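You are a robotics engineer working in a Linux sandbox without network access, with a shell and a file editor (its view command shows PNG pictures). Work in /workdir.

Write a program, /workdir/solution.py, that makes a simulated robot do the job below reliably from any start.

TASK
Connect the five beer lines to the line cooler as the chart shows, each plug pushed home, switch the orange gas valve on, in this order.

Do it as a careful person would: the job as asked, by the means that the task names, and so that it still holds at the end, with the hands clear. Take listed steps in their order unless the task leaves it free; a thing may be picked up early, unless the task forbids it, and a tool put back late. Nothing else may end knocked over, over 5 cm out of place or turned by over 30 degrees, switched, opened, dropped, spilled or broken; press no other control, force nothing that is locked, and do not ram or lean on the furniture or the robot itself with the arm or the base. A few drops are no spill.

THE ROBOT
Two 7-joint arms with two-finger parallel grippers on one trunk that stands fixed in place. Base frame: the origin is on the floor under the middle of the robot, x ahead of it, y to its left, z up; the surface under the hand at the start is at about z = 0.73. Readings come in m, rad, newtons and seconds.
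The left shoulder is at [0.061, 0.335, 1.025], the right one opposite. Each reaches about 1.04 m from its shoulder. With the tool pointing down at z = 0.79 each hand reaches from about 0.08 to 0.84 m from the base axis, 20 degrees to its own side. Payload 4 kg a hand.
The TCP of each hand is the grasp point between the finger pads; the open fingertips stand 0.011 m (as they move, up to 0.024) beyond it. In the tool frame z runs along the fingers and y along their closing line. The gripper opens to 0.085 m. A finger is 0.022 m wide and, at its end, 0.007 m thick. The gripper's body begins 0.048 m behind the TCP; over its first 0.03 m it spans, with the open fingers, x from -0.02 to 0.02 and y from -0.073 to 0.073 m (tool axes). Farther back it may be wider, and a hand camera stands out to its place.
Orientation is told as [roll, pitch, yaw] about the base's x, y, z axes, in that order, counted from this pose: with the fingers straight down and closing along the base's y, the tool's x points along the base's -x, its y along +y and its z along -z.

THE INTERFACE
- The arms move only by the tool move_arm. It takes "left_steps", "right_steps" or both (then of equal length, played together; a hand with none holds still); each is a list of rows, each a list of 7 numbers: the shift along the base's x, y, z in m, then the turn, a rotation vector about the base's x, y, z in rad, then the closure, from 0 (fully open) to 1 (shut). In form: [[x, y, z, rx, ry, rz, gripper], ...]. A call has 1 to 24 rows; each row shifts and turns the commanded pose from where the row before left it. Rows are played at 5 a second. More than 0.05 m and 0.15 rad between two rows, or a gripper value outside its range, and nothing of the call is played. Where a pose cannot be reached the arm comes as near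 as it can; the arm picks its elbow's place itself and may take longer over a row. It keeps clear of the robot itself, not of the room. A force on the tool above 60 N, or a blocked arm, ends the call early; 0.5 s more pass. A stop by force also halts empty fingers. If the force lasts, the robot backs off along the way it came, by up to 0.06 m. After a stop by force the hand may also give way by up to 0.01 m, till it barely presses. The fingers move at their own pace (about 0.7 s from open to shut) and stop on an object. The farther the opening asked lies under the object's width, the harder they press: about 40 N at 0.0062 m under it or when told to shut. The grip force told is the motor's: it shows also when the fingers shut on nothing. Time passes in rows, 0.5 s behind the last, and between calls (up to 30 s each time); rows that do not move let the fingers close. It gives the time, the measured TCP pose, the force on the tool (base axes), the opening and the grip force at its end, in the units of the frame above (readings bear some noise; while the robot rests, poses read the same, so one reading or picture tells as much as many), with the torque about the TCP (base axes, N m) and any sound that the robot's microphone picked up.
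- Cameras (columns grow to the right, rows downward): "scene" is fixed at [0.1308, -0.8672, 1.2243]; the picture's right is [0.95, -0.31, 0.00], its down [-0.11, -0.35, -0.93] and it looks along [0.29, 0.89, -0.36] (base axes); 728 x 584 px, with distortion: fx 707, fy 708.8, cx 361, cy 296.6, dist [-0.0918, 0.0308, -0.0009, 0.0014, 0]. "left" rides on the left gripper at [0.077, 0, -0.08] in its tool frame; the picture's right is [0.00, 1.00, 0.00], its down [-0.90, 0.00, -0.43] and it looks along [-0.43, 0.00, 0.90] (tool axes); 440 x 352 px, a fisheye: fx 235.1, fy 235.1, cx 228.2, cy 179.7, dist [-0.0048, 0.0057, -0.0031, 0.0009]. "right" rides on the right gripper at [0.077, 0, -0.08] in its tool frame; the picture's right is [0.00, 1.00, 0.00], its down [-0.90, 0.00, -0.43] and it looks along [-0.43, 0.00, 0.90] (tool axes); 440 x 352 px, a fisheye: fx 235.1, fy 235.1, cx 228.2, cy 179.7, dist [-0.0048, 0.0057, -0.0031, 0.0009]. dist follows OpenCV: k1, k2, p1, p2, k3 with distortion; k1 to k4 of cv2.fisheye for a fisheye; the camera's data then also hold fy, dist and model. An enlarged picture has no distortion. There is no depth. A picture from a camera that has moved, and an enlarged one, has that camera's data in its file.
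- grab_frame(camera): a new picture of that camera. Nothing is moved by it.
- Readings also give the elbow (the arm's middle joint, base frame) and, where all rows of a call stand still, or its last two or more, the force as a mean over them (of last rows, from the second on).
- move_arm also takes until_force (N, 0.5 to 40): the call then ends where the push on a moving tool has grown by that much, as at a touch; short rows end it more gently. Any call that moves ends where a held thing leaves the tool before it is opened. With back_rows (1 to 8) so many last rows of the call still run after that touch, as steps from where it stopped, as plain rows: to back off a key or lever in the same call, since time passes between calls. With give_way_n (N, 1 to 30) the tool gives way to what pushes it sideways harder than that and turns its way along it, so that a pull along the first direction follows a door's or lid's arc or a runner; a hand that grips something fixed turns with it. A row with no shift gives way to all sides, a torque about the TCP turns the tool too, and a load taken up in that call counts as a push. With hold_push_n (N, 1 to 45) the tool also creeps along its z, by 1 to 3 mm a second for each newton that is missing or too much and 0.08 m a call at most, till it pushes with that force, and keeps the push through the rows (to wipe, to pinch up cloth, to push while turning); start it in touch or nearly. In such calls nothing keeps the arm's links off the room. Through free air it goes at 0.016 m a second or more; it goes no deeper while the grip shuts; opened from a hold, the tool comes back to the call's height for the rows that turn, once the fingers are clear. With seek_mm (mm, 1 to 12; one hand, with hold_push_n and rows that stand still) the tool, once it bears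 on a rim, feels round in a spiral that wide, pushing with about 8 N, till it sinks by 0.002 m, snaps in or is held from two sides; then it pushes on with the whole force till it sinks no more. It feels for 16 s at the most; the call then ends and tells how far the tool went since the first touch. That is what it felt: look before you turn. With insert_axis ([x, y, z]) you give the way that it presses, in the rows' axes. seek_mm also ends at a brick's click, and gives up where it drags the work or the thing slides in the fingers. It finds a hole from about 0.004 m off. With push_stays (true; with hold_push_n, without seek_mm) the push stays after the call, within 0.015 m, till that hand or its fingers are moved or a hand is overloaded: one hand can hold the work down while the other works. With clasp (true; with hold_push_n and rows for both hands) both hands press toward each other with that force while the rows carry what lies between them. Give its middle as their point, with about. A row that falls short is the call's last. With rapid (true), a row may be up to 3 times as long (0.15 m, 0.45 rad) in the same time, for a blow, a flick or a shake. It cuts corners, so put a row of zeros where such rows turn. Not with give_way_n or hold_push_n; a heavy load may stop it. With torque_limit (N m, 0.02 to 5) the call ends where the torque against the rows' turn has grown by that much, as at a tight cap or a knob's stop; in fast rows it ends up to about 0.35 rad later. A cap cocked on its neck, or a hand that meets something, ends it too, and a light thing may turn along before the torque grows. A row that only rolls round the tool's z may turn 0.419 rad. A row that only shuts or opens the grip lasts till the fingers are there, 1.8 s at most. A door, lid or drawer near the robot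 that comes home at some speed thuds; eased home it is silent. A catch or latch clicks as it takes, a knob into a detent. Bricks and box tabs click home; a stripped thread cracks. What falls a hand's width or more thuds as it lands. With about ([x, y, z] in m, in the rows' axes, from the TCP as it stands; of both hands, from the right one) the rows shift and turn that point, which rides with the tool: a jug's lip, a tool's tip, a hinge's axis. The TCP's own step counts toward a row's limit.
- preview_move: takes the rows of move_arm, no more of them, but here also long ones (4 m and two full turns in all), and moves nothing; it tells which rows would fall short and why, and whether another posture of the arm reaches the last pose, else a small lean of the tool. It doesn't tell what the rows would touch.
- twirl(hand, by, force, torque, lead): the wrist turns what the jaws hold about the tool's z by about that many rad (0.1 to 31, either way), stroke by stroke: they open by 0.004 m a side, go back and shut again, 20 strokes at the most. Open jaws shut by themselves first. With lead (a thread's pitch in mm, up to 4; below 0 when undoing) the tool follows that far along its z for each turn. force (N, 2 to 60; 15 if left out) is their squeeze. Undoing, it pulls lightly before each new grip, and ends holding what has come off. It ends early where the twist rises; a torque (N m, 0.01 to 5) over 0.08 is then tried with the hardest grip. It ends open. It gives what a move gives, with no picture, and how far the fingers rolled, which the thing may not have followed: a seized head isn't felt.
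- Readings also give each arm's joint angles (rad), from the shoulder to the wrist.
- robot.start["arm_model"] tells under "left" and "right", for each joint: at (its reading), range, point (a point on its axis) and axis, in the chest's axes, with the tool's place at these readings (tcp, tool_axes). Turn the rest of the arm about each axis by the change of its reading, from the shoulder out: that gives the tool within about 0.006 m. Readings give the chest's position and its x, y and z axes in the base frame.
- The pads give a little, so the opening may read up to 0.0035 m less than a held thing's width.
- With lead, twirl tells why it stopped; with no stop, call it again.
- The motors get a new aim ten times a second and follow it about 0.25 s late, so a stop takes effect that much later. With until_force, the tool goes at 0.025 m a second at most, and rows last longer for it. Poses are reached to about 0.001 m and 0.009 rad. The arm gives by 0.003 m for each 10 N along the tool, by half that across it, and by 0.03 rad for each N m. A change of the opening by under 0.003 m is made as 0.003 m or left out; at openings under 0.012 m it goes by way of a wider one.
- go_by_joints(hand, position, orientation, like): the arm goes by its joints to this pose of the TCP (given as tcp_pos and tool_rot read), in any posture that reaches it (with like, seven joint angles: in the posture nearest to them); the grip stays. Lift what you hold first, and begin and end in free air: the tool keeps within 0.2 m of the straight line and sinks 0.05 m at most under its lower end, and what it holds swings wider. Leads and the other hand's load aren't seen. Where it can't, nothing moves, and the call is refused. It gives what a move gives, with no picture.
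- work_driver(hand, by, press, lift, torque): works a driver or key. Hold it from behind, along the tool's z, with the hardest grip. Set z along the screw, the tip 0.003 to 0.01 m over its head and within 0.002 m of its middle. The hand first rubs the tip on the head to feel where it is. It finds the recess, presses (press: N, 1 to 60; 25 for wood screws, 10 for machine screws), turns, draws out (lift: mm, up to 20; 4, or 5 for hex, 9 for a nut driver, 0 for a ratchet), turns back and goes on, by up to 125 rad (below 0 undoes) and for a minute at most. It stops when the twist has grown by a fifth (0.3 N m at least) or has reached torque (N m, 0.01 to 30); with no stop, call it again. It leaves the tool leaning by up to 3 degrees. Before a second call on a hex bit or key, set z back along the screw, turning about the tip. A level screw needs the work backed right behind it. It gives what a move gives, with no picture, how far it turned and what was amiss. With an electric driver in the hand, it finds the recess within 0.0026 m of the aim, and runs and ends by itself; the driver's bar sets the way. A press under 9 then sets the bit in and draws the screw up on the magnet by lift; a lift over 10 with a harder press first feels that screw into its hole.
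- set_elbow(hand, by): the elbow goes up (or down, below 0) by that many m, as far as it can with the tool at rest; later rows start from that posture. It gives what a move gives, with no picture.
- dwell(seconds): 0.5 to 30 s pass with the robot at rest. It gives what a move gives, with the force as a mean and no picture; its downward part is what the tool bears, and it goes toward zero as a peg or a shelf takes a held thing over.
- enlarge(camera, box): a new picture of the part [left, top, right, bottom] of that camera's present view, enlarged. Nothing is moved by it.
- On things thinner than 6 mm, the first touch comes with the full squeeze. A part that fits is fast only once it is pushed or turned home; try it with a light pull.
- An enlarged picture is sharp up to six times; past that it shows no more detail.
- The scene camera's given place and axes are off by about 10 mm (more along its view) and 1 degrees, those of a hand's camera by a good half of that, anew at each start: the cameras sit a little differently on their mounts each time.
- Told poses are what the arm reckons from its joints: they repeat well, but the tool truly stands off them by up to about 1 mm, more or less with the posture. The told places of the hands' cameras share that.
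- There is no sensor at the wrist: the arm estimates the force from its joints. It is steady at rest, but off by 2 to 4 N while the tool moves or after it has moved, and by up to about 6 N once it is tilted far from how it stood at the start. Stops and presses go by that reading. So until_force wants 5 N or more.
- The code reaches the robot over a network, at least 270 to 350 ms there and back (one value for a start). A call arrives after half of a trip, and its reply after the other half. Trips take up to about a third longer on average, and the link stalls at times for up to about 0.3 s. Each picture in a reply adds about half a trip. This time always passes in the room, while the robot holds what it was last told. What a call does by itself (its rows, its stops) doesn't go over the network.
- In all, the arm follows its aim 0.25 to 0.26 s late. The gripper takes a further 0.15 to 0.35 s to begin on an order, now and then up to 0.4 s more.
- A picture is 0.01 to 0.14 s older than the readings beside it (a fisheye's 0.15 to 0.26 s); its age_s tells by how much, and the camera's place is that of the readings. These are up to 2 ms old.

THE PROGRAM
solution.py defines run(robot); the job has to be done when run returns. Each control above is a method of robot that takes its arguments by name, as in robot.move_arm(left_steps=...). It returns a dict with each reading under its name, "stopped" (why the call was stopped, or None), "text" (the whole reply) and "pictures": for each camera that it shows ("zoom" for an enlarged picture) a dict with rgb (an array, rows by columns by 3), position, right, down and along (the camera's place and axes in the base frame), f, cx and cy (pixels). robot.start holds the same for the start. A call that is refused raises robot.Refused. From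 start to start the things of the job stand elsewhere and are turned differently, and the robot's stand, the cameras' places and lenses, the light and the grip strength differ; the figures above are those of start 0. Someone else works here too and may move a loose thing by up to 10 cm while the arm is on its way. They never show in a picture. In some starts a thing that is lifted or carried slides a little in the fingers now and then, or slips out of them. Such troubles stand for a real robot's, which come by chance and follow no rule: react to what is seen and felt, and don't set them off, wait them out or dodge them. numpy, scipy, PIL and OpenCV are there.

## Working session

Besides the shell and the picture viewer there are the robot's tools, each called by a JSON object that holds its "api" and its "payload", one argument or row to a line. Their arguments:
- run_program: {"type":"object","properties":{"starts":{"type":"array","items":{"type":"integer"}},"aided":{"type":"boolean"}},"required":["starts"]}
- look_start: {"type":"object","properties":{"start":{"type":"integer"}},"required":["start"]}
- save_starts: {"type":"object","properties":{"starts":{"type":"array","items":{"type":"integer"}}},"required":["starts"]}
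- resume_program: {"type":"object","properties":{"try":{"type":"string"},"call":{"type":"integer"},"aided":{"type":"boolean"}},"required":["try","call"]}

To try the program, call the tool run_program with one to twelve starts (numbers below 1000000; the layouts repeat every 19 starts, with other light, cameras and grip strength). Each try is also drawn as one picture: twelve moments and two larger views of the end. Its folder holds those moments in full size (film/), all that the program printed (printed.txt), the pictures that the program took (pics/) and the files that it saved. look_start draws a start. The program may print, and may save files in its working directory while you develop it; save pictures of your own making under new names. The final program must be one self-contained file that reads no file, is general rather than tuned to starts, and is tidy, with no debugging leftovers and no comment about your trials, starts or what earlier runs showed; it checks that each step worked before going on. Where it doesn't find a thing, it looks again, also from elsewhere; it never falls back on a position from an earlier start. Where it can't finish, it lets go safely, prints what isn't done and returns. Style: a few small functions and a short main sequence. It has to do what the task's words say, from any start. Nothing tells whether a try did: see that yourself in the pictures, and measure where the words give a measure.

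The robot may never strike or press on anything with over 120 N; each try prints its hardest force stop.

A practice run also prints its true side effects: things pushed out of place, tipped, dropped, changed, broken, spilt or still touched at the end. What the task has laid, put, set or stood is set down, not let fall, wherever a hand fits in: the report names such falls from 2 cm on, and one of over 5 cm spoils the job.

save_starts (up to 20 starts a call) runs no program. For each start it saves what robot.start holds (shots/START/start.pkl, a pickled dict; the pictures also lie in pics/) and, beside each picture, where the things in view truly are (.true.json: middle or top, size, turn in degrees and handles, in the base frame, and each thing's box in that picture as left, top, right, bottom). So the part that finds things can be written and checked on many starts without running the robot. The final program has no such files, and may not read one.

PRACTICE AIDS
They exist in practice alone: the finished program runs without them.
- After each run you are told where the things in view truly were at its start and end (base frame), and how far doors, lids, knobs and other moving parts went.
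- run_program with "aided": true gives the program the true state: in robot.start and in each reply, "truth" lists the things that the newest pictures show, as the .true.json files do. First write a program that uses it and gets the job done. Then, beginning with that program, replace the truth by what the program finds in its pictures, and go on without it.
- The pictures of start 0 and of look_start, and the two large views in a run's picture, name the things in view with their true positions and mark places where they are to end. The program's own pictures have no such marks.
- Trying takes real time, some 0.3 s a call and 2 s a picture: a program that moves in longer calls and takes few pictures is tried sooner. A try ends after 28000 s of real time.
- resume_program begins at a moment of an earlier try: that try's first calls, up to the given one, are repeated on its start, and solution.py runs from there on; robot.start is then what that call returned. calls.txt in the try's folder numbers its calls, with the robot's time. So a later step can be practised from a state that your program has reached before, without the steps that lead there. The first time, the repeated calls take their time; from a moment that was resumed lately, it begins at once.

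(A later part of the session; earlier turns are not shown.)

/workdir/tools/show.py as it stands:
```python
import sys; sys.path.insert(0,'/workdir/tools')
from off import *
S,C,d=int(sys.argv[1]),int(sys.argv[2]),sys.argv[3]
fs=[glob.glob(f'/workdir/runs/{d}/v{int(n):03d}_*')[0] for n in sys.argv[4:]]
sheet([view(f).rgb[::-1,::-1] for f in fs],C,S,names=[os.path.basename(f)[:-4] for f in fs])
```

{"api": "run_program", "payload": {
  "starts": [40,43,49,39,42,44,46,48,47,51,54,50],
  "aided": true
}}

```text
start 40: the program ran to its end; ended at 982 s after 400 calls; force stops 0; side effects: none; picture: runs/024_start40/film.png
truly, at the start (base frame, m): yellow line middle [0.229, 0.257, 0.733]; yellow plug middle [0.246, 0.414, 0.737], turned -9.0 degrees; yellow plug middle [0.281, 0.406, 0.737], turned -11.0 degrees; red line middle [0.403, -0.134, 0.767]; red plug middle [0.27, -0.058, 0.737], turned -119.0 degrees; red plug middle [0.3, -0.027, 0.737], turned -140.0 degrees; blue line middle [0.441, 0.217, 0.733]; blue plug middle [0.406, 0.365, 0.737], turned -166.0 degrees; blue plug middle [0.44, 0.376, 0.737], turned 21.0 degrees; green line middle [0.416, -0.148, 0.733]; green plug middle [0.385, -0.017, 0.737], turned -146.0 degrees; green plug middle [0.414, 0.004, 0.737], turned 40.0 degrees; purple line middle [0.332, 0.15, 0.733]; purple plug middle [0.322, 0.308, 0.737], turned 171.0 degrees; purple plug middle [0.358, 0.306, 0.737], turned 2.0 degrees; orange gas valve middle [0.372, -0.311, 0.784], turned to 0.0 degrees (shut 0.0, open 90.0)
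truly, at the end (base frame, m): yellow line middle [0.344, 0.154, 0.751]; yellow plug middle [0.467, 0.02, 0.77], turned -90.0 degrees; yellow plug middle [0.467, 0.29, 0.77], turned -89.0 degrees; red line middle [0.348, 0.065, 0.749]; red plug middle [0.467, 0.19, 0.77], turned 94.0 degrees; red plug middle [0.467, -0.04, 0.77], turned 94.0 degrees; blue line middle [0.381, 0.119, 0.757]; blue plug middle [0.467, 0.34, 0.77], turned -90.0 degrees; blue plug middle [0.467, -0.099, 0.77], turned 88.0 degrees; green line middle [0.448, -0.031, 0.756]; green plug middle [0.467, 0.14, 0.77], turned 89.0 degrees; green plug middle [0.467, -0.16, 0.77], turned 87.0 degrees; purple line middle [0.404, 0.009, 0.771]; purple plug middle [0.467, 0.24, 0.77], turned 98.0 degrees; purple plug middle [0.467, -0.22, 0.77], turned 89.0 degrees; orange gas valve middle [0.348, -0.335, 0.784], turned to 90.0 degrees (shut 0.0, open 90.0)
truly, parts that move: orange gas valve turns from 0 (shut) to 90 (open) degrees: 0 at the start, 0 to 90 on the way, 90 at the end
SUCCESS
takes 18 rims 1 heard []

start 43: the program ran to its end; ended at 3374 s after 1373 calls; force stops 0; side effects: none; picture: runs/024_start43/film.png
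truly, at the start (base frame, m): yellow line middle [0.36, 0.253, 0.738]; yellow plug middle [0.243, 0.356, 0.738], turned 60.0 degrees; yellow plug middle [0.264, 0.374, 0.739], turned 7.0 degrees; red line middle [0.248, -0.137, 0.733]; red plug middle [0.271, 0.019, 0.737], turned -9.0 degrees; red plug middle [0.306, 0.01, 0.737], turned 161.0 degrees; blue line middle [0.381, 0.29, 0.734]; blue plug middle [0.396, 0.435, 0.737], turned 158.0 degrees; blue plug middle [0.431, 0.448, 0.737], turned 167.0 degrees; green line middle [0.425, -0.125, 0.733]; green plug middle [0.412, 0.027, 0.737], turned -175.0 degrees; green plug middle [0.448, 0.033, 0.737], turned 12.0 degrees; purple line middle [0.327, 0.239, 0.734]; purple plug middle [0.324, 0.401, 0.737], turned 172.0 degrees; purple plug middle [0.347, 0.388, 0.738], turned -44.0 degrees; orange gas valve middle [0.372, -0.311, 0.784], turned to 0.0 degrees (shut 0.0, open 90.0)
truly, at the end (base frame, m): yellow line middle [0.344, 0.153, 0.749]; yellow plug middle [0.467, 0.29, 0.77], turned -95.0 degrees; yellow plug middle [0.467, 0.02, 0.77], turned 92.0 degrees; red line middle [0.326, 0.051, 0.746]; red plug middle [0.467, 0.19, 0.77], turned -68.0 degrees; red plug middle [0.467, -0.04, 0.77], turned 76.0 degrees; blue line middle [0.413, 0.095, 0.774]; blue plug middle [0.442, 0.304, 0.759], turned -4.0 degrees; blue plug middle [0.467, -0.099, 0.77], turned -92.0 degrees; green line middle [0.335, 0.002, 0.747]; green plug middle [0.467, 0.14, 0.77], turned 81.0 degrees; green plug middle [0.467, -0.16, 0.77], turned 84.0 degrees; purple line middle [0.406, 0.019, 0.773]; purple plug middle [0.467, -0.22, 0.77], turned -92.0 degrees; purple plug middle [0.467, 0.24, 0.77], turned -115.0 degrees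; orange gas valve middle [0.372, -0.311, 0.784], turned to 0.0 degrees (shut 0.0, open 90.0)
truly, parts that move: orange gas valve turns from 0 (shut) to 90 (open) degrees: 0 at the start, 0 to 0 on the way, 0 at the end
=== AMISS blue [0.4767 0.3395 0.7695]
=== AMISS blue [0.4767 0.3395 0.7695]
=== AMISS blue [0.4767 0.3395 0.7695]
Not done: connect the five beer lines and switch the gas valve on (no plug is home in the blue line's cooler port).
takes 70 rims 1 heard []

start 49: the program ran to its end; ended at 861 s after 363 calls; force stops 0; side effects: none; picture: runs/024_start49/film.png
truly, at the start (base frame, m): yellow line middle [0.409, 0.361, 0.733]; yellow plug middle [0.369, 0.514, 0.737], turned -177.0 degrees; yellow plug middle [0.404, 0.517, 0.737], turned 10.0 degrees; red line middle [0.403, -0.06, 0.736]; red plug middle [0.246, -0.019, 0.737], turned -10.0 degrees; red plug middle [0.301, 0.065, 0.738], turned -60.0 degrees; blue line middle [0.479, 0.233, 0.733]; blue plug middle [0.461, 0.394, 0.737], turned 178.0 degrees; blue plug middle [0.497, 0.386, 0.737], turned 5.0 degrees; green line middle [0.356, -0.048, 0.733]; green plug middle [0.418, 0.097, 0.737], turned -32.0 degrees; green plug middle [0.449, 0.077, 0.737], turned 146.0 degrees; purple line middle [0.412, 0.192, 0.739]; purple plug middle [0.323, 0.321, 0.739], turned 17.0 degrees; purple plug middle [0.406, 0.35, 0.738], turned -12.0 degrees; orange gas valve middle [0.422, -0.261, 0.784], turned to 0.0 degrees (shut 0.0, open 90.0)
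truly, at the end (base frame, m): yellow line middle [0.394, 0.204, 0.749]; yellow plug middle [0.517, 0.07, 0.77], turned -90.0 degrees; yellow plug middle [0.517, 0.34, 0.77], turned 8.0 degrees; red line middle [0.378, 0.097, 0.745]; red plug middle [0.517, 0.24, 0.77], turned 27.0 degrees; red plug middle [0.517, 0.01, 0.77], turned 89.0 degrees; blue line middle [0.433, 0.17, 0.753]; blue plug middle [0.517, 0.39, 0.77], turned -85.0 degrees; blue plug middle [0.517, -0.05, 0.77], turned 87.0 degrees; green line middle [0.385, 0.047, 0.747]; green plug middle [0.517, 0.19, 0.77], turned 19.0 degrees; green plug middle [0.517, -0.11, 0.77], turned 86.0 degrees; purple line middle [0.462, 0.054, 0.766]; purple plug middle [0.517, 0.29, 0.77], turned 93.0 degrees; purple plug middle [0.517, -0.17, 0.77], turned -91.0 degrees; orange gas valve middle [0.398, -0.285, 0.784], turned to 90.0 degrees (shut 0.0, open 90.0)
truly, parts that move: orange gas valve turns from 0 (shut) to 90 (open) degrees: 0 at the start, 0 to 90 on the way, 90 at the end
SUCCESS
takes 15 rims 2 heard []

start 39: the program ran to its end; ended at 825 s after 357 calls; force stops 0; side effects: none; picture: runs/024_start39/film.png
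truly, at the start (base frame, m): yellow line middle [0.215, 0.08, 0.73]; yellow plug middle [0.243, 0.235, 0.737], turned -18.0 degrees; yellow plug middle [0.277, 0.224, 0.737], turned -18.0 degrees; red line middle [0.287, -0.254, 0.733]; red plug middle [0.285, -0.097, 0.737], turned 0.0 degrees; red plug middle [0.321, -0.1, 0.737], turned 170.0 degrees; blue line middle [0.49, 0.283, 0.795]; blue plug middle [0.451, 0.395, 0.737], turned 10.0 degrees; blue plug middle [0.488, 0.403, 0.737], turned -171.0 degrees; green line middle [0.411, -0.162, 0.733]; green plug middle [0.379, -0.007, 0.737], turned 179.0 degrees; green plug middle [0.415, -0.004, 0.737], turned 10.0 degrees; purple line middle [0.403, 0.237, 0.733]; purple plug middle [0.329, 0.376, 0.737], turned -165.0 degrees; purple plug middle [0.363, 0.389, 0.737], turned 26.0 degrees; orange gas valve middle [0.372, -0.361, 0.784], turned to 0.0 degrees (shut 0.0, open 90.0)
truly, at the end (base frame, m): yellow line middle [0.38, 0.079, 0.755]; yellow plug middle [0.467, 0.24, 0.77], turned -89.0 degrees; yellow plug middle [0.467, -0.03, 0.77], turned -91.0 degrees; red line middle [0.338, -0.014, 0.747]; red plug middle [0.467, 0.14, 0.77], turned -87.0 degrees; red plug middle [0.467, -0.09, 0.77], turned -86.0 degrees; blue line middle [0.392, 0.079, 0.766]; blue plug middle [0.467, 0.29, 0.77], turned 90.0 degrees; blue plug middle [0.467, -0.15, 0.77], turned -90.0 degrees; green line middle [0.335, -0.057, 0.746]; green plug middle [0.467, 0.09, 0.77], turned 78.0 degrees; green plug middle [0.467, -0.21, 0.77], turned 84.0 degrees; purple line middle [0.387, -0.039, 0.77]; purple plug middle [0.467, -0.269, 0.77], turned -91.0 degrees; purple plug middle [0.467, 0.19, 0.77], turned -84.0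 degrees; orange gas valve middle [0.348, -0.385, 0.784], turned to 90.0 degrees (shut 0.0, open 90.0)
truly, parts that move: orange gas valve turns from 0 (shut) to 90 (open) degrees: 0 at the start, 0 to 90 on the way, 90 at the end
SUCCESS
takes 15 rims 1 heard []

start 42: the program ran to its end; ended at 787 s after 331 calls; force stops 0; side effects: none; picture: runs/024_start42/film.png
truly, at the start (base frame, m): yellow line middle [0.285, 0.265, 0.733]; yellow plug middle [0.274, 0.41, 0.737], turned -165.0 degrees; yellow plug middle [0.308, 0.422, 0.737], turned 22.0 degrees; red line middle [0.27, -0.22, 0.733]; red plug middle [0.24, -0.065, 0.737], turned 11.0 degrees; red plug middle [0.276, -0.062, 0.737], turned -180.0 degrees; blue line middle [0.415, 0.223, 0.735]; blue plug middle [0.444, 0.364, 0.737], turned -178.0 degrees; blue plug middle [0.48, 0.367, 0.737], turned 9.0 degrees; green line middle [0.387, -0.238, 0.734]; green plug middle [0.383, -0.119, 0.737], turned 11.0 degrees; green plug middle [0.419, -0.127, 0.737], turned 165.0 degrees; purple line middle [0.386, 0.173, 0.733]; purple plug middle [0.316, 0.314, 0.737], turned -164.0 degrees; purple plug middle [0.35, 0.326, 0.737], turned 26.0 degrees; orange gas valve middle [0.372, -0.361, 0.784], turned to 0.0 degrees (shut 0.0, open 90.0)
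truly, at the end (base frame, m): yellow line middle [0.376, 0.092, 0.754]; yellow plug middle [0.467, -0.03, 0.77], turned -89.0 degrees; yellow plug middle [0.467, 0.24, 0.77], turned -75.0 degrees; red line middle [0.356, -0.025, 0.748]; red plug middle [0.467, 0.14, 0.77], turned 70.0 degrees; red plug middle [0.467, -0.09, 0.77], turned -81.0 degrees; blue line middle [0.363, 0.073, 0.75]; blue plug middle [0.467, 0.29, 0.77], turned 129.0 degrees; blue plug middle [0.467, -0.15, 0.77], turned 91.0 degrees; green line middle [0.354, -0.078, 0.743]; green plug middle [0.467, 0.09, 0.77], turned -52.0 degrees; green plug middle [0.467, -0.21, 0.77], turned 88.0 degrees; purple line middle [0.384, -0.035, 0.755]; purple plug middle [0.467, -0.27, 0.77], turned 77.0 degrees; purple plug middle [0.467, 0.19, 0.77], turned -26.0 degrees; orange gas valve middle [0.348, -0.385, 0.784], turned to 90.0 degrees (shut 0.0, open 90.0)
truly, parts that move: orange gas valve turns from 0 (shut) to 90 (open) degrees: 0 at the start, 0 to 90 on the way, 90 at the end
SUCCESS
takes 12 rims 2 heard []

start 44: the program ran to its end; ended at 871 s after 348 calls; force stops 0; side effects: none; picture: runs/024_start44/film.png
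truly, at the start (base frame, m): yellow line middle [0.326, 0.275, 0.734]; yellow plug middle [0.246, 0.415, 0.737], turned -153.0 degrees; yellow plug middle [0.272, 0.416, 0.737], turned -152.0 degrees; red line middle [0.357, -0.139, 0.733]; red plug middle [0.28, -0.002, 0.737], turned 29.0 degrees; red plug middle [0.313, 0.012, 0.737], turned -161.0 degrees; blue line middle [0.445, 0.27, 0.733]; blue plug middle [0.44, 0.427, 0.737], turned 172.0 degrees; blue plug middle [0.455, 0.426, 0.737], turned 4.0 degrees; green line middle [0.439, -0.15, 0.733]; green plug middle [0.414, 0.002, 0.737], turned 6.0 degrees; green plug middle [0.45, 0.004, 0.737], turned 13.0 degrees; purple line middle [0.308, 0.259, 0.735]; purple plug middle [0.341, 0.422, 0.738], turned -126.0 degrees; purple plug middle [0.404, 0.38, 0.738], turned -51.0 degrees; orange gas valve middle [0.372, -0.311, 0.784], turned to 0.0 degrees (shut 0.0, open 90.0)
truly, at the end (base frame, m): yellow line middle [0.405, 0.078, 0.765]; yellow plug middle [0.467, 0.289, 0.77], turned 92.0 degrees; yellow plug middle [0.467, 0.02, 0.77], turned 93.0 degrees; red line middle [0.326, 0.052, 0.745]; red plug middle [0.467, 0.19, 0.77], turned -65.0 degrees; red plug middle [0.467, -0.04, 0.77], turned 54.0 degrees; blue line middle [0.371, 0.119, 0.756]; blue plug middle [0.467, 0.34, 0.77], turned -92.0 degrees; blue plug middle [0.467, -0.1, 0.77], turned -90.0 degrees; green line middle [0.337, 0.011, 0.747]; green plug middle [0.467, 0.14, 0.77], turned -78.0 degrees; green plug middle [0.467, -0.16, 0.77], turned 81.0 degrees; purple line middle [0.409, 0.013, 0.764]; purple plug middle [0.467, -0.219, 0.77], turned -92.0 degrees; purple plug middle [0.467, 0.24, 0.77], turned -89.0 degrees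; orange gas valve middle [0.348, -0.334, 0.784], turned to 88.6 degrees (shut 0.0, open 90.0)
truly, parts that move: orange gas valve turns from 0 (shut) to 90 (open) degrees: 0 at the start, 0 to 88.6 on the way, 88.6 at the end
SUCCESS
takes 14 rims 0 heard []

start 46: the program ran to its end; ended at 966 s after 396 calls; force stops 0; side effects: none; picture: runs/024_start46/film.png
truly, at the start (base frame, m): yellow line middle [0.328, 0.184, 0.735]; yellow plug middle [0.295, 0.338, 0.738], turned -44.0 degrees; yellow plug middle [0.315, 0.34, 0.742], turned 1.0 degrees; red line middle [0.273, -0.17, 0.733]; red plug middle [0.242, -0.016, 0.737], turned 20.0 degrees; red plug middle [0.278, -0.012, 0.737], turned -177.0 degrees; blue line middle [0.428, 0.349, 0.733]; blue plug middle [0.472, 0.494, 0.737], turned 163.0 degrees; blue plug middle [0.507, 0.486, 0.737], turned -11.0 degrees; green line middle [0.384, -0.128, 0.733]; green plug middle [0.363, -0.004, 0.737], turned -178.0 degrees; green plug middle [0.398, -0.001, 0.737], turned 9.0 degrees; purple line middle [0.333, 0.329, 0.733]; purple plug middle [0.376, 0.481, 0.737], turned 150.0 degrees; purple plug middle [0.409, 0.467, 0.737], turned -18.0 degrees; orange gas valve middle [0.372, -0.261, 0.784], turned to 0.0 degrees (shut 0.0, open 90.0)
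truly, at the end (base frame, m): yellow line middle [0.394, 0.182, 0.751]; yellow plug middle [0.467, 0.34, 0.77], turned -87.0 degrees; yellow plug middle [0.467, 0.071, 0.77], turned 76.0 degrees; red line middle [0.358, 0.119, 0.75]; red plug middle [0.467, 0.01, 0.77], turned -88.0 degrees; red plug middle [0.467, 0.24, 0.77], turned 3.0 degrees; blue line middle [0.373, 0.167, 0.754]; blue plug middle [0.467, -0.05, 0.77], turned -98.0 degrees; blue plug middle [0.467, 0.39, 0.77], turned -90.0 degrees; green line middle [0.359, 0.063, 0.747]; green plug middle [0.467, 0.19, 0.77], turned -86.0 degrees; green plug middle [0.467, -0.11, 0.77], turned -88.0 degrees; purple line middle [0.398, 0.061, 0.768]; purple plug middle [0.467, -0.169, 0.77], turned 39.0 degrees; purple plug middle [0.467, 0.29, 0.77], turned 91.0 degrees; orange gas valve middle [0.348, -0.285, 0.784], turned to 90.0 degrees (shut 0.0, open 90.0)
truly, parts that move: orange gas valve turns from 0 (shut) to 90 (open) degrees: 0 at the start, 0 to 90 on the way, 90 at the end
SUCCESS
takes 16 rims 0 heard []

start 48: the program ran to its end; ended at 860 s after 362 calls; force stops 0; side effects: none; picture: runs/024_start48/film.png
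truly, at the start (base frame, m): yellow line middle [0.365, 0.253, 0.737]; yellow plug middle [0.296, 0.39, 0.739], turned -5.0 degrees; yellow plug middle [0.349, 0.408, 0.738], turned 36.0 degrees; red line middle [0.258, -0.161, 0.724]; red plug middle [0.297, -0.009, 0.737], turned -24.0 degrees; red plug middle [0.331, -0.024, 0.737], turned -24.0 degrees; blue line middle [0.531, 0.285, 0.793]; blue plug middle [0.486, 0.4, 0.737], turned 11.0 degrees; blue plug middle [0.522, 0.408, 0.737], turned -171.0 degrees; green line middle [0.385, -0.178, 0.733]; green plug middle [0.441, -0.031, 0.737], turned 146.0 degrees; green plug middle [0.473, -0.048, 0.737], turned -23.0 degrees; purple line middle [0.387, 0.171, 0.734]; purple plug middle [0.358, 0.32, 0.738], turned -168.0 degrees; purple plug middle [0.397, 0.333, 0.737], turned 55.0 degrees; orange gas valve middle [0.422, -0.361, 0.784], turned to 0.0 degrees (shut 0.0, open 90.0)
truly, at the end (base frame, m): yellow line middle [0.458, 0.093, 0.763]; yellow plug middle [0.517, 0.24, 0.77], turned -86.0 degrees; yellow plug middle [0.517, -0.03, 0.77], turned -90.0 degrees; red line middle [0.424, -0.043, 0.752]; red plug middle [0.517, 0.14, 0.77], turned -88.0 degrees; red plug middle [0.517, -0.09, 0.77], turned -88.0 degrees; blue line middle [0.478, 0.069, 0.775]; blue plug middle [0.517, 0.29, 0.77], turned -94.0 degrees; blue plug middle [0.517, -0.149, 0.77], turned -91.0 degrees; green line middle [0.413, -0.084, 0.751]; green plug middle [0.517, 0.09, 0.77], turned 32.0 degrees; green plug middle [0.517, -0.21, 0.77], turned 85.0 degrees; purple line middle [0.441, -0.04, 0.762]; purple plug middle [0.516, 0.189, 0.77], turned -88.0 degrees; purple plug middle [0.517, -0.269, 0.77], turned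 88.0 degrees; orange gas valve middle [0.398, -0.385, 0.784], turned to 90.0 degrees (shut 0.0, open 90.0)
truly, parts that move: orange gas valve turns from 0 (shut) to 90 (open) degrees: 0 at the start, 0 to 90 on the way, 90 at the end
SUCCESS
takes 13 rims 1 heard []

start 47: the program ran to its end; ended at 856 s after 358 calls; force stops 0; side effects: none; picture: runs/024_start47/film.png
truly, at the start (base frame, m): yellow line middle [0.227, 0.097, 0.733]; yellow plug middle [0.249, 0.253, 0.737], turned -14.0 degrees; yellow plug middle [0.284, 0.244, 0.737], turned -14.0 degrees; red line middle [0.296, -0.237, 0.733]; red plug middle [0.277, -0.091, 0.737], turned 27.0 degrees; red plug middle [0.311, -0.079, 0.737], turned -163.0 degrees; blue line middle [0.389, 0.131, 0.755]; blue plug middle [0.395, 0.269, 0.738], turned -2.0 degrees; blue plug middle [0.43, 0.265, 0.738], turned -6.0 degrees; green line middle [0.43, -0.131, 0.733]; green plug middle [0.395, 0.018, 0.737], turned 22.0 degrees; green plug middle [0.431, 0.029, 0.738], turned 161.0 degrees; purple line middle [0.378, 0.255, 0.733]; purple plug middle [0.398, 0.382, 0.737], turned -159.0 degrees; purple plug middle [0.43, 0.398, 0.737], turned 31.0 degrees; orange gas valve middle [0.372, -0.361, 0.784], turned to 0.0 degrees (shut 0.0, open 90.0)
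truly, at the end (base frame, m): yellow line middle [0.395, 0.105, 0.764]; yellow plug middle [0.467, 0.24, 0.77], turned -89.0 degrees; yellow plug middle [0.467, -0.03, 0.77], turned -91.0 degrees; red line middle [0.368, 0.017, 0.779]; red plug middle [0.467, 0.14, 0.77], turned -66.0 degrees; red plug middle [0.467, -0.09, 0.77], turned 75.0 degrees; blue line middle [0.392, 0.073, 0.77]; blue plug middle [0.467, -0.149, 0.77], turned -91.0 degrees; blue plug middle [0.467, 0.29, 0.77], turned 90.0 degrees; green line middle [0.342, -0.04, 0.746]; green plug middle [0.467, 0.09, 0.77], turned 81.0 degrees; green plug middle [0.467, -0.21, 0.77], turned -86.0 degrees; purple line middle [0.38, -0.035, 0.785]; purple plug middle [0.467, -0.269, 0.77], turned 83.0 degrees; purple plug middle [0.467, 0.19, 0.77], turned 88.0 degrees; orange gas valve middle [0.348, -0.384, 0.784], turned to 87.4 degrees (shut 0.0, open 90.0)
truly, parts that move: orange gas valve turns from 0 (shut) to 90 (open) degrees: 0 at the start, 0 to 87.4 on the way, 87.4 at the end
SUCCESS
takes 14 rims 3 heard []

start 51: the program ran to its end; ended at 802 s after 350 calls; force stops 0; side effects: none; picture: runs/024_start51/film.png
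truly, at the start (base frame, m): yellow line middle [0.306, 0.159, 0.734]; yellow plug middle [0.293, 0.319, 0.737], turned 1.0 degrees; yellow plug middle [0.331, 0.312, 0.737], turned 2.0 degrees; red line middle [0.4, -0.127, 0.733]; red plug middle [0.337, 0.009, 0.737], turned 17.0 degrees; red plug middle [0.365, 0.033, 0.737], turned -178.0 degrees; blue line middle [0.484, 0.273, 0.733]; blue plug middle [0.49, 0.42, 0.737], turned -173.0 degrees; blue plug middle [0.525, 0.427, 0.737], turned 13.0 degrees; green line middle [0.484, -0.124, 0.735]; green plug middle [0.459, 0.032, 0.738], turned -126.0 degrees; green plug middle [0.495, 0.029, 0.739], turned -93.0 degrees; purple line middle [0.34, 0.247, 0.733]; purple plug middle [0.319, 0.402, 0.737], turned 176.0 degrees; purple plug middle [0.355, 0.405, 0.737], turned 8.0 degrees; orange gas valve middle [0.422, -0.311, 0.784], turned to 0.0 degrees (shut 0.0, open 90.0)
truly, at the end (base frame, m): yellow line middle [0.378, 0.155, 0.747]; yellow plug middle [0.517, 0.29, 0.77], turned -82.0 degrees; yellow plug middle [0.517, 0.02, 0.77], turned 37.0 degrees; red line middle [0.373, 0.06, 0.747]; red plug middle [0.517, 0.19, 0.77], turned -83.0 degrees; red plug middle [0.517, -0.04, 0.77], turned 87.0 degrees; blue line middle [0.419, 0.125, 0.757]; blue plug middle [0.517, 0.34, 0.77], turned 86.0 degrees; blue plug middle [0.517, -0.1, 0.77], turned -112.0 degrees; green line middle [0.402, -0.006, 0.753]; green plug middle [0.517, 0.14, 0.77], turned -95.0 degrees; green plug middle [0.517, -0.16, 0.77], turned 97.0 degrees; purple line middle [0.479, 0.009, 0.772]; purple plug middle [0.517, 0.24, 0.77], turned -96.0 degrees; purple plug middle [0.517, -0.219, 0.77], turned -100.0 degrees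; orange gas valve middle [0.398, -0.335, 0.784], turned to 90.0 degrees (shut 0.0, open 90.0)
truly, parts that move: orange gas valve turns from 0 (shut) to 90 (open) degrees: 0 at the start, 0 to 90 on the way, 90 at the end
SUCCESS
takes 14 rims 1 heard []

start 54: the program ran to its end; ended at 839 s after 352 calls; force stops 0; side effects: none; picture: runs/024_start54/film.png
truly, at the start (base frame, m): yellow line middle [0.408, 0.273, 0.736]; yellow plug middle [0.335, 0.409, 0.737], turned 20.0 degrees; yellow plug middle [0.366, 0.428, 0.737], turned 16.0 degrees; red line middle [0.344, -0.075, 0.733]; red plug middle [0.383, 0.077, 0.737], turned -18.0 degrees; red plug middle [0.416, 0.065, 0.737], turned -9.0 degrees; blue line middle [0.464, 0.214, 0.736]; blue plug middle [0.51, 0.366, 0.737], turned 165.0 degrees; blue plug middle [0.554, 0.342, 0.737], turned 150.0 degrees; green line middle [0.492, -0.148, 0.733]; green plug middle [0.509, 0.0, 0.737], turned 177.0 degrees; green plug middle [0.545, 0.001, 0.737], turned 9.0 degrees; purple line middle [0.454, 0.289, 0.734]; purple plug middle [0.47, 0.448, 0.737], turned -11.0 degrees; purple plug middle [0.502, 0.435, 0.737], turned -7.0 degrees; orange gas valve middle [0.472, -0.311, 0.784], turned to 0.0 degrees (shut 0.0, open 90.0)
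truly, at the end (base frame, m): yellow line middle [0.485, 0.137, 0.764]; yellow plug middle [0.567, 0.29, 0.77], turned -87.0 degrees; yellow plug middle [0.567, 0.02, 0.77], turned -91.0 degrees; red line middle [0.426, 0.055, 0.745]; red plug middle [0.567, 0.19, 0.77], turned -72.0 degrees; red plug middle [0.567, -0.04, 0.77], turned -43.0 degrees; blue line middle [0.472, 0.118, 0.753]; blue plug middle [0.567, 0.34, 0.77], turned -89.0 degrees; blue plug middle [0.567, -0.1, 0.77], turned 88.0 degrees; green line middle [0.44, 0.005, 0.747]; green plug middle [0.567, 0.14, 0.77], turned -36.0 degrees; green plug middle [0.567, -0.16, 0.77], turned 88.0 degrees; purple line middle [0.477, 0.015, 0.76]; purple plug middle [0.567, -0.22, 0.77], turned -95.0 degrees; purple plug middle [0.567, 0.24, 0.77], turned 90.0 degrees; orange gas valve middle [0.448, -0.335, 0.784], turned to 90.0 degrees (shut 0.0, open 90.0)
truly, parts that move: orange gas valve turns from 0 (shut) to 90 (open) degrees: 0 at the start, 0 to 90 on the way, 90 at the end
SUCCESS
takes 14 rims 0 heard []

start 50: the program ran to its end; ended at 898 s after 383 calls; force stops 0; side effects: none; picture: runs/024_start50/film.png
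truly, at the start (base frame, m): yellow line middle [0.296, 0.21, 0.733]; yellow plug middle [0.304, 0.338, 0.737], turned -167.0 degrees; yellow plug middle [0.339, 0.348, 0.737], turned 26.0 degrees; red line middle [0.313, -0.071, 0.733]; red plug middle [0.28, 0.083, 0.737], turned 13.0 degrees; red plug middle [0.316, 0.087, 0.738], turned 178.0 degrees; blue line middle [0.439, 0.313, 0.733]; blue plug middle [0.455, 0.47, 0.737], turned 161.0 degrees; blue plug middle [0.49, 0.462, 0.737], turned -7.0 degrees; green line middle [0.404, -0.056, 0.733]; green plug middle [0.425, 0.101, 0.737], turned 158.0 degrees; green plug middle [0.459, 0.092, 0.737], turned -8.0 degrees; purple line middle [0.319, 0.324, 0.734]; purple plug middle [0.349, 0.476, 0.737], turned 157.0 degrees; purple plug middle [0.383, 0.465, 0.737], turned -10.0 degrees; orange gas valve middle [0.422, -0.261, 0.784], turned to 0.0 degrees (shut 0.0, open 90.0)
truly, at the end (base frame, m): yellow line middle [0.405, 0.221, 0.748]; yellow plug middle [0.517, 0.34, 0.77], turned 29.0 degrees; yellow plug middle [0.517, 0.07, 0.77], turned -87.0 degrees; red line middle [0.39, 0.082, 0.746]; red plug middle [0.517, 0.24, 0.77], turned -84.0 degrees; red plug middle [0.517, 0.01, 0.77], turned 87.0 degrees; blue line middle [0.428, 0.172, 0.762]; blue plug middle [0.517, -0.05, 0.77], turned -86.0 degrees; blue plug middle [0.517, 0.39, 0.77], turned 90.0 degrees; green line middle [0.389, 0.036, 0.746]; green plug middle [0.517, 0.19, 0.77], turned -23.0 degrees; green plug middle [0.517, -0.11, 0.77], turned 87.0 degrees; purple line middle [0.427, 0.063, 0.758]; purple plug middle [0.517, -0.169, 0.77], turned 90.0 degrees; purple plug middle [0.517, 0.29, 0.77], turned -86.0 degrees;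 orange gas valve middle [0.398, -0.285, 0.784], turned to 89.7 degrees (shut 0.0, open 90.0)
truly, parts that move: orange gas valve turns from 0 (shut) to 90 (open) degrees: 0 at the start, 0 to 89.7 on the way, 89.7 at the end
SUCCESS
takes 16 rims 0 heard []
```

```bash
cd /workdir; python3 tools/digest.py 024_start43 | cut -c1-230 | head -70
```

```text
=== SOCKET red 0.189
 v21/c44 0.270,0.014 y75 ci w(0,0,0,0.024,0.0) h h push-17.5 True
=== SOCKET red -0.04
 v25/c64 0.447,0.132 y18 ci w(0,0,0,0.024,0.0) h h push-15.7 True
=== SOCKET green 0.139
 v29/c84 0.413,0.023 y99 ci w(0.04,0,0,0.019,0.035) h h push-21.9 True
=== SOCKET green -0.16
 v33/c105 0.461,0.046 y44 CI-None HOLD [0.41 0.00 0.73] [-0. 1. 0.] gap4 PULL[-0.09 0.00 0. ]
 v36/c117 0.394,0.021 y21 ci w(0,0,0,0.024,0.0) h h push-18.7 True
=== SOCKET yellow 0.289
 v40/c138 0.247,0.353 y146 ci w(0.15,0.012,0,0.019,0.0) STOP(seize) h h push-15.6 True
=== SOCKET yellow 0.019
 v44/c160 0.265,0.446 y78 CI-None ~ HOLD [0.25 0.40 0.73] [-1. 0. 0.] gap4 PULL[0.07 0.04 0. ]
 v47/c174 0.349,0.490 y61 ci w(0,0,0,0.024,0.0) h h push-24.8 True
=== SOCKET purple 0.239
 v51/c197 0.326,0.395 y85 ci w(0.14,-0.036,0,0.024,0.0) h[6, 0, 2]ERR[0, -4, 2]-None LAY PULL[-0.00 -0.05 0. ]
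 v55/c212 0.351,0.390 y91 ci w(0.14,0,0,0.019,0.039) h h push-23.4 True
=== SOCKET purple -0.22
 v59/c234 0.313,0.385 y73 ci w(0.02,0,0,0.019,0.0) STOP(seize) h LOST(carry)
 v62/c245 0.330,0.415 y58 CI-None HOLD [0.30 0.38 0.73] [0. 0. 0.] gap4 PULL[0.04 0.07 0. ]
 v65/c257 0.376,0.488 y57 ci w(0.02,0,0,0.019,0.0) h h push-15.5 True
=== SOCKET blue -0.10
 v69/c279 0.404,0.387 y70 ci w(0,0,0,0.024,0.0) h h push-13.2 True
=== SOCKET blue 0.339
 ~
 v73/c302 0.299,0.248 y-99 ERR[-2, -9, -1] t87 ci ERR[-2, -9, -1] flip-0.34 w(0.09,0.012,0,0.024,0.0) hERR[-2, -9, -2] hERR[10, 0, -1] RIM [-12.4 0. -0.5] STOP(push_home) push-5.8 False ~ blu-0.1[0.569] blu+2.1[0.565] blu-7.9[0.54
 v85/c345(5 looks) 0.432,0.306 y-159 ERR[3, -8, -24] t49 CI-None HOLD [0.43 0.30 0.73] [ 2. 13. 0.]
 v88/c354 0.424,0.313 y-139 ERR[-4, -2, -24] t49 HOLD [0.42 0.31 0.73] [ 1. -1. 0.] gap0 SEIZE-F
 v91/c365 0.444,0.304 y-158 ERR[-3, -2, -22] t45 CI-None
NOTE no hold 0
 v97/c375(5 looks) 0.451,0.297 y-174 ERR[4, -8, -22] t45 CI-None ~ HOLD [0.45 0.29 0.73] [-1. 12. 0.] ~
 v104/c394(5 looks) 0.451,0.297 y-174 ERR[4, -8, -22] t45 ~ HOLD [0.45 0.29 0.73] [ 1. 10. 0.]
 v111/c411(5 looks) 0.451,0.297 y-174 ERR[4, -8, -22] t45 CI-None HOLD [0.45 0.29 0.73] [-1. 12. 0.] ~
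 v118/c428(5 looks) 0.451,0.297 y-174 ERR[4, -8, -22] t45 CI-None HOLD [0.45 0.29 0.73] [-1. 12. 0.] ~
 v125/c444(5 looks) 0.451,0.297 y-175 ERR[4, -7, -22] t45 HOLD [0.45 0.29 0.73] [-1. 12. 0.] ~
 v132/c460(5 looks) 0.452,0.297 y-174 ERR[4, -8, -22] t45 CI-None HOLD [0.45 0.29 0.73] [-1. 12. 0.] ~
 v139/c478(5 looks) 0.451,0.297 y-174 ERR[4, -8, -22] t45 CI-None ~ HOLD [0.45 0.29 0.73] [-1. 12. 0.] ~
 v146/c497(5 looks) 0.451,0.297 y-174 ERR[4, -8, -22] t45 ~ HOLD [0.45 0.29 0.73] [-1. 12. 0.] ~
 v153/c516(5 looks) 0.451,0.297 y-174 ERR[4, -7, -22] t45 CI-None HOLD [0.45 0.29 0.73] [-1. 11. 0.] ~
 v160/c533(5 looks) 0.451,0.297 y-174 ERR[4, -7, -22] t45 CI-None HOLD [0.45 0.29 0.73] [-1. 11. 0.] ~ blu-0.2[0.569] blu+0.6[0.562] blu-8.3[0.546, 2] blu+2.5[0.568] blu-9.7[0.551, 2] blu-0.6[0.588] blu-11.0[0.551, 2] yel+0.1 pur+
=== AMISS blue 0.339
 v180/c575(5 looks) 0.451,0.297 y-174 ERR[4, -7, -22] t45 CI-None HOLD [0.45 0.29 0.73] [-1. 12. 0.] ~
 v187/c591(5 looks) 0.451,0.297 y-174 ERR[4, -7, -22] t45 HOLD [0.45 0.29 0.73] [-1. 12. 0.] ~
 v194/c607(5 looks) 0.451,0.297 y-174 ERR[4, -7, -22] t45 CI-None HOLD [0.45 0.29 0.73] [-1. 11. 0.] ~
 v201/c624(5 looks) 0.451,0.297 y-175 ERR[4, -7, -22] t45 CI-None HOLD [0.45 0.29 0.73] [-1. 11. 0.] ~
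 v208/c641(5 looks) 0.451,0.297 y-174 ERR[4, -7, -22] t45 ~ HOLD [0.45 0.29 0.73] [-1. 12. 0.] ~
 v215/c661(5 looks) 0.451,0.296 y-174 ERR[4, -8, -22] t45 CI-None ~ HOLD [0.45 0.29 0.73] [-1. 9. 0.]
 v222/c678(5 looks) 0.451,0.297 y-174 ERR[4, -7, -22] t45 CI-None HOLD [0.45 0.29 0.73] [-1. 12. 0.] ~
 v229/c694(5 looks) 0.451,0.297 y-174 ERR[4, -7, -22] t45 HOLD [0.45 0.29 0.73] [-1. 12. 0.] ~
 v236/c710(5 looks) 0.451,0.297 y-174 ERR[4, -8, -22] t45 CI-None HOLD [0.45 0.29 0.73] [-1. 12. 0.] ~
 v243/c727(5 looks) 0.451,0.297 y-175 ERR[4, -7, -22] t45 CI-None HOLD [0.45 0.29 0.73] [-1. 12. 0.] ~
 v250/c744(5 looks) 0.451,0.297 y-174 ERR[4, -8, -22] t45 ~ HOLD [0.45 0.29 0.73] [-1. 12. 0.] ~
 v257/c764(5 looks) 0.451,0.297 y-174 ERR[4, -8, -22] t45 CI-None ~ HOLD [0.45 0.29 0.73] [-1. 12. 0.] ~
 v264/c783(5 looks) 0.451,0.297 y-174 ERR[4, -7, -22] t45 CI-None HOLD [0.45 0.29 0.73] [-1. 12. 0.] ~
 v271/c799(5 looks) 0.451,0.297 y-174 ERR[4, -7, -22] t45 HOLD [0.45 0.29 0.73] [-1. 12. 0.] ~ blu-0.2[0.569] blu+0.1[0.554] blu-8.2[0.546, 2] blu+2.8[0.567] blu-9.5[0.548, 2] blu-0.6[0.591] blu-10.9[0.551, 2] yel-0.1 pur+0.9 red+
=== AMISS blue 0.339
 v291/c841(5 looks) 0.451,0.297 y-174 ERR[4, -7, -22] t45 CI-None HOLD [0.45 0.29 0.73] [-1. 11. 0.] ~
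 v298/c857(5 looks) 0.451,0.297 y-174 ERR[4, -7, -22] t45 HOLD [0.45 0.29 0.73] [-1. 11. 0.] ~
 v305/c873(5 looks) 0.451,0.297 y-174 ERR[4, -7, -22] t45 CI-None HOLD [0.45 0.29 0.73] [-1. 12. 0.] ~
 v312/c890(5 looks) 0.451,0.297 y-174 ERR[4, -7, -22] t45 CI-None HOLD [0.45 0.29 0.73] [-1. 11. 0.] ~
 v319/c907(5 looks) 0.451,0.297 y-174 ERR[4, -8, -22] t45 ~ HOLD [0.45 0.29 0.73] [-1. 12. 0.] ~
 v326/c927(5 looks) 0.451,0.297 y-174 ERR[4, -8, -22] t45 CI-None ~ HOLD [0.45 0.29 0.73] [-1. 12. 0.] ~
 v333/c946(5 looks) 0.451,0.297 y-174 ERR[4, -7, -22] t45 CI-None HOLD [0.45 0.29 0.73] [-1. 11. 0.] ~
 v340/c962(5 looks) 0.451,0.297 y-174 ERR[4, -7, -22] t45 HOLD [0.45 0.29 0.73] [-1. 11. 0.] ~
 v347/c978(5 looks) 0.452,0.297 y-175 ERR[4, -7, -22] t45 CI-None HOLD [0.45 0.29 0.73] [-1. 12. 0.] ~
 v354/c995(5 looks) 0.451,0.297 y-175 ERR[4, -7, -22] t45 CI-None HOLD [0.45 0.29 0.73] [-1. 12. 0.] ~
 v361/c1012(5 looks) 0.451,0.297 y-174 ERR[4, -8, -22] t45 ~ HOLD [0.45 0.29 0.73] [-1. 12. 0.] ~
 v368/c1032(5 looks) 0.451,0.297 y-174 ERR[4, -8, -22] t45 CI-None ~ HOLD [0.45 0.29 0.73] [-1. 12. 0.] ~
 v375/c1051(5 looks) 0.451,0.297 y-174 ERR[4, -8, -22] t45 CI-None HOLD [0.45 0.29 0.73] [-1. 12. 0.] ~
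 v382/c1067(5 looks) 0.451,0.297 y-174 ERR[4, -7, -22] t45 HOLD [0.45 0.29 0.73] [-1. 12. 0.] ~ blu+0.0[0.57] blu+1.0[0.565] blu-8.3[0.547, 2] blu+0.5[0.568] blu-9.6[0.552, 2] blu-0.5[0.59] blu-10.8[0.55, 2] yel+0.1 pur+0.9 red+0.
```

View /workdir/runs/024_start43/film.png

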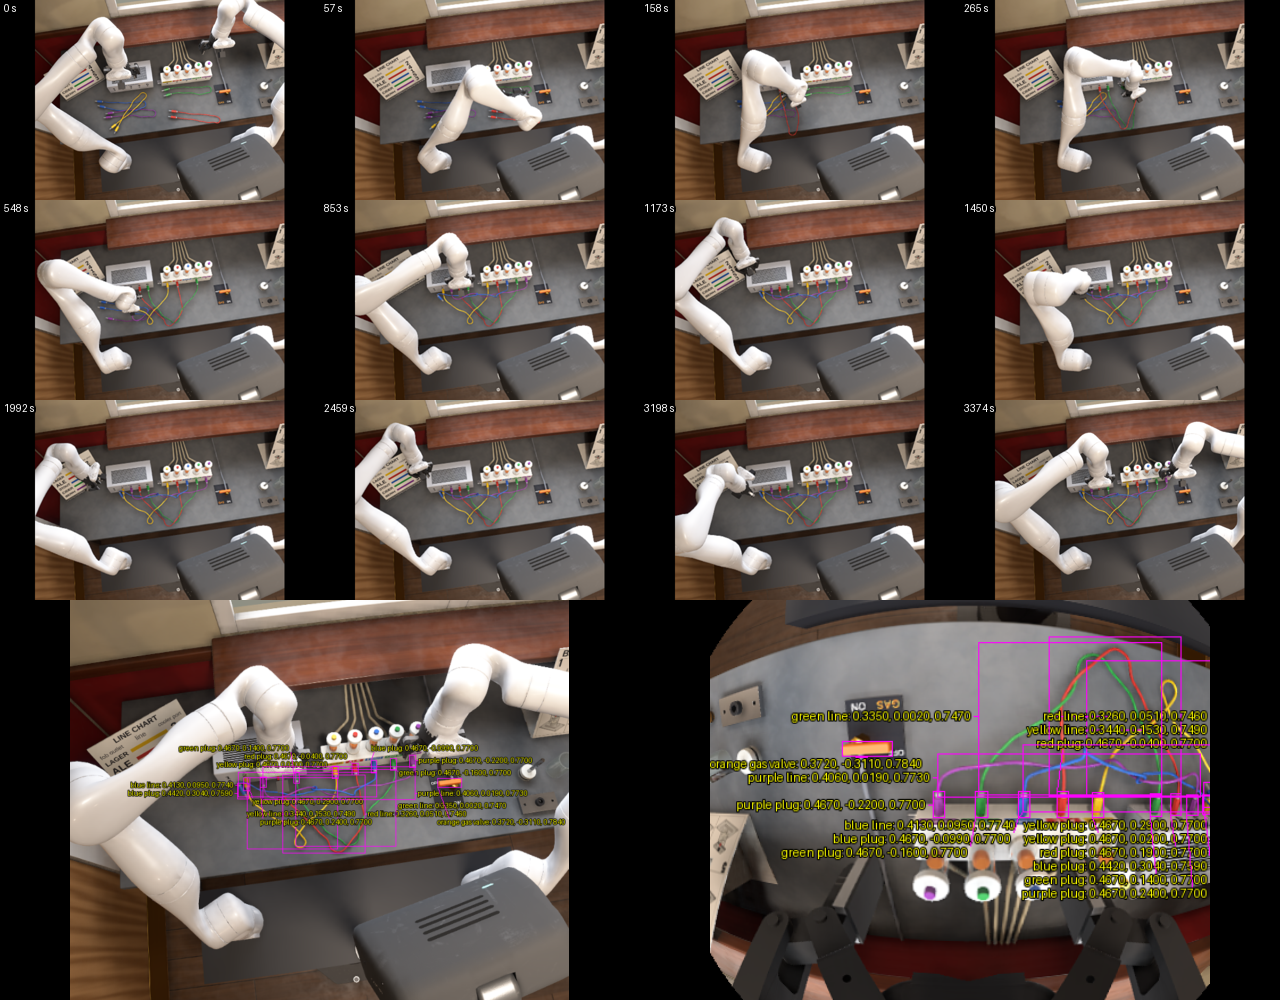

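```bash
cd /workdir; python3 tools/show.py 500 3 024_start43 73 74 75 76 85 86; sed -n '/PIC v073/,/PIC v077/p' runs/024_start43/log.txt | cut -c1-220; cat tools/off.py
```

```text
  PIC v073_find_plug call 302
  find_plug -> [0.2989 0.2478 0.7369] yaw -99 rise 0.0 err [-1.9 -9.1 -1.1] tilt 87
   m303 779.4 close_in l n10 [0.3048 0.2831 0.8267] [ 1.41 -0.   -0.35] e [0.1 0.1 0.3] F [ 1.   1.5 -1.3] 0.0235 sw 0.61 [-1.   0.7 -1.   2.4  0.5  0.5  1.3]  
  PIC v074_close_in call 304
MISFIT2 0 0 0.082 [0.2993 0.2476 0.7373] yaw -100 rise -0.7 err [-1.5 -9.3 -0.8] tilt 87
MISFIT2 0.005 0.25 0.086 [0.2997 0.2485 0.7391] yaw -100 rise -7.3 err [-1.2 -8.4  0.5] tilt 87
MISFIT2 0.012 0.55 0.113 [0.3    0.2489 0.7419] yaw -102 rise -17.3 err [-0.9 -7.8  2.4] tilt 87
MISFIT2 0.01 0 0.091 [0.2997 0.2483 0.7401] yaw -99 rise -0.8 err [-1.1 -8.6  2.1] tilt 87
MISFIT2 0.019 0.9 0.173 [0.3009 0.2496 0.7481] yaw -105 rise -32.7 err [-0.2 -6.5  7.4] tilt 87
MISFIT2 0.022 0.2 0.161 [0.3012 0.2518 0.7476] yaw -102 rise -8.3 err [ 0.1 -5.   8.8] tilt 87
  close_in -> [0.2993 0.2476 0.7373] yaw -100 rise -0.7 err [-1.5 -9.3 -0.8] tilt 87 grasp [ 1.4   0.   -0.34]
WAYS [(0.09, 0.012, 0.0, 0.024, 0.0), (0.09, 0.0, 0.0, 0.024, 0.0), (0.11, 0.012, 0.0, 0.019, 0.0), (0.12, 0.024, 0.0, 0.024, 0.0)]
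   m305 783.3 seize l n5 [0.3021 0.2633 0.81  ] [ 1.4   0.   -0.34] e [ 0.  -0.6 -0.2] F [ 1.5  1.5 -1.3] 0.0235 sw 0.56   
   m306 787.4 seize l n16 [0.299  0.2458 0.7563] [ 1.4   0.   -0.34] e [0.1 0.6 0.4] F [ 2.5 -0.3  3.3] 0.0235 sw 0.42   
   m307 788.7 seize l n1 [0.301  0.2581 0.7559] [ 1.4   0.   -0.34] e [ 0.1  1.1 -0.9] F [1.5 1.5 0.3] 0.0235 sw 0.44   
   m308 790.6 seize l n3 [0.3011 0.2579 0.7562] [ 1.4   0.   -0.34] e [ 0.2  0.9 -0.6] F [ 1.8  1.2 -0.4] 0.015 sw 0.44   
  seize -> True
  PIC v075_pick_up call 309
SLID [0.2 0.9 0.8] err [-2.4 -9.4 -1.7] tilt 87 misfit [0.149, 0.15, 0.148]
  measure_held -> [0.0035 0.0009 0.0222] lean 0.371 d [-0.1  0.9  0.8] 0.019 err [-2.4 -9.4 -1.7] tilt 87
   m311 805.4 carry l n25 [0.4103 0.3436 0.7877] [ 3.13  0.2  -0.35] e [ 0.3  0.3 -0.2] F [-0.6 -0.4 -0.3] 0.015 sw 0.3 [-0.7  0.6 -0.5  2.5  0.1 -0.2  0.2]  
  PIC v076_take_aim call 312
SLID [-0.   0.1  0.4] err [ 9.8 -0.5 -1.3] tilt 86 misfit [0.104, 0.105, 0.106]
  measure_held -> [0.0034 0.0001 0.0217] lean 0.378 d [-0.2  0.1  0.4] 0.026 err [ 9.8 -0.5 -1.3] tilt 86
HOLE [0. 0. 0.] 0
   m313 808.1 enter l n1 [0.4305 0.3454 0.7879] [ 3.14  0.3  -0.38] e [-1.1  0.1  0.4] F [-1.4 -2.1  1.2] 0.015 sw 0.41   
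   m314 810.5 enter l n6 [0.4382 0.3453 0.787 ] [ 3.14  0.3  -0.37] e [-3.4  0.  -0.5] F [-6.4  0.6  1. ] 0.015 sw 0.41   
RIM [-12.4   0.   -0.5]
   m315 828.0 enter l n2 [0.4413 0.3438 0.7854] [ 3.15  0.23 -0.36] e [-0.3 -1.5 -2.1] F [-8.   0.8  2.6] 0.015 sw 0.33   the left tool went since the first touch: [0.003, -0.0012, -0.0018]
   m316 829.1 push_home l n1 [0.4427 0.3435 0.7859] [ 3.15  0.24 -0.36] e [-2.9 -2.4 -3.1] F [-12.9   1.1   2.3] 0.015 sw 0.33   
   m317 830.2 push_home l n1 [0.4436 0.3435 0.7863] [ 3.15  0.24 -0.35] e [-6.  -3.1 -4. ] F [-15.7  -0.3   2. ] 0.015 sw 0.33   
   m318 831.3 push_home l n1 [0.4451 0.3432 0.7866] [ 3.15  0.24 -0.34] e [-8.5 -3.4 -4.8] F [-19.3  -1.3   1.2] 0.015 sw 0.33   
   m319 832.5 push_home l n1 [0.4463 0.3431 0.7869] [ 3.15  0.24 -0.34] e [-11.3  -3.1  -5.3] F [-23.9  -0.5   2.2] 0.015 sw 0.33   
   m320 833.6 push_home l n1 [0.4465 0.3431 0.7872] [ 3.15  0.24 -0.33] e [-15.1  -3.   -6.2] F [-25.9   2.2   3.4] 0.015 sw 0.33   
   m321 834.7 push_home l n1 [0.4467 0.3435 0.7876] [ 3.15  0.24 -0.31] e [-18.9  -3.9  -7.7] F [-25.2   1.8   0.5] 0.015 sw 0.33   
   m322 835.9 push_home l n1 [0.4469 0.3436 0.7879] [ 3.15  0.24 -0.3 ] e [-22.7  -4.9  -7.8] F [-26.    3.1   2.9] 0.015 sw 0.33   
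   m323 837.0 push_home l n1 [0.4472 0.3438 0.7881] [ 3.15  0.24 -0.29] e [-26.4  -6.4  -9.2] F [-26.    1.6   3.6] 0.015 sw 0.33   
   m324 838.6 push_home l n1 [0.4434 0.3441 0.7886] [ 3.15  0.25 -0.27] e [-34.2  -7.1 -10.6] F [-6.4  2.1  3. ] 0.015 sw 0.34  stopped in row 1 (left hand): the arm was blocked; the commanded pose is now the measured  
PUSHED [-5.8  2.5  3.3] [-25.4   2.    3.9] False
   m325 839.9 push_home l n2 [0.4434 0.344  0.7886] [ 3.15  0.25 -0.27] e [ 0.  -0.1  0. ] F [-6.1  1.8  2.8] 0.015 sw 0.34   
   m326 842.9 let_go l n3 [0.4428 0.3438 0.7884] [ 3.14  0.25 -0.27] e [-0.6 -0.3 -0.2] F [0.9 1.9 0.5] 0.0408 sw 0.34   
   m327 844.6 let_go l n4 [0.4348 0.3562 0.8348] [ 3.15  0.25 -0.27] e [ 4.6  0.3 -0.6] F [ 0.4  1.  -2.1] 0.0405 sw 0.36   
   m328 846.5 unwind l n5 [0.4352 0.3558 1.0001] [ 3.15  0.24 -0.28] e [ 0.4 -0.4  0.1] F [ 0.3  1.7 -0.2] 0.0405 sw 0.2   
   m329 852.7 rearrange l n0 [0.384  0.1667 1.0248] [ 0. -0. -0.] e [-0.1  0.3 -0.2] F [ 1.   1.7 -1.6] 0.0408 sw 0.74 [-0.5  0.6 -1.5  1.7  0.6  1.4  2.1]  
   m330 855.5 sight_socket l n10 [0.4322 0.3392 0.8758] [-0.    0.    0.15] e [ 0.2 -0.3  0.2] F [ 0.1 -0.3 -0.8] 0.0408 sw 0.8   
  PIC v077_sight_socket call 331
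import pickle, numpy as np, sys, glob, os, cv2
np.set_printoptions(precision=4,suppress=True,linewidth=200)
def load_src(parts='a_base b_cell c_plugs d_moves e_valve'):
    g={}
    for p in parts.split():
        f=f'/workdir/src/{p}.py'
        if os.path.exists(f): exec(compile(open(f).read(),f,'exec'),g)
    return g
G=load_src(); G['_err']=G['_pl']=lambda *a:''; globals().update({k:v for k,v in G.items() if not k.startswith('__')})
def view(path):
    d=pickle.load(open(glob.glob(path+'*')[0] if not path.endswith('.pkl') else path,'rb'))
    v=View(d['picture'],d['tool'],d['mount'],any(k in glob.glob(path+'*')[0] for k in ('pick_up','take_aim'))); v.d=d; v.name=os.path.basename(path); return v
def sheet(ims,cols,S=440,out='/workdir/v/a.png',names=None):
    o=[]
    for i,a in enumerate(ims):
        a=np.clip(a,0,255).astype(np.uint8)
        if a.ndim==2: a=np.dstack([a]*3)
        k=S/max(a.shape[:2]); a=cv2.resize(np.ascontiguousarray(a),None,fx=k,fy=k,interpolation=cv2.INTER_AREA if k<1 else cv2.INTER_LINEAR)
        b=np.zeros((S,S,3),np.uint8); b[:min(S,a.shape[0]),:min(S,a.shape[1])]=a[:S,:S]
        if names: cv2.putText(b,str(names[i]),(3,S-5),0,0.45,(255,255,255),1)
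        o.append(b)
    while len(o)%cols: o.append(np.zeros_like(o[0]))
    cv2.imwrite(out,np.vstack([np.hstack(o[i:i+cols]) for i in range(0,len(o),cols)])[...,::-1])
def cell_from(v):
    s=v.d['cell']; c=Cell.__new__(Cell); c.cooler,c.rail=[Row(*r) for r in s['rows']]; c.fixtures=[Box(*b) for b in s['fixtures']]
    c.filled={Socket(c.rail if r else c.cooler,n,col) for r,n,col in s['filled']}; c.last_seen={}; c.misses=[]
    c.left,c.right=c.hands=[Hand.__new__(Hand) for _ in range(2)]
    for h,sh in zip(c.hands,s['shoulders']): h.shoulder=sh
    return c
```

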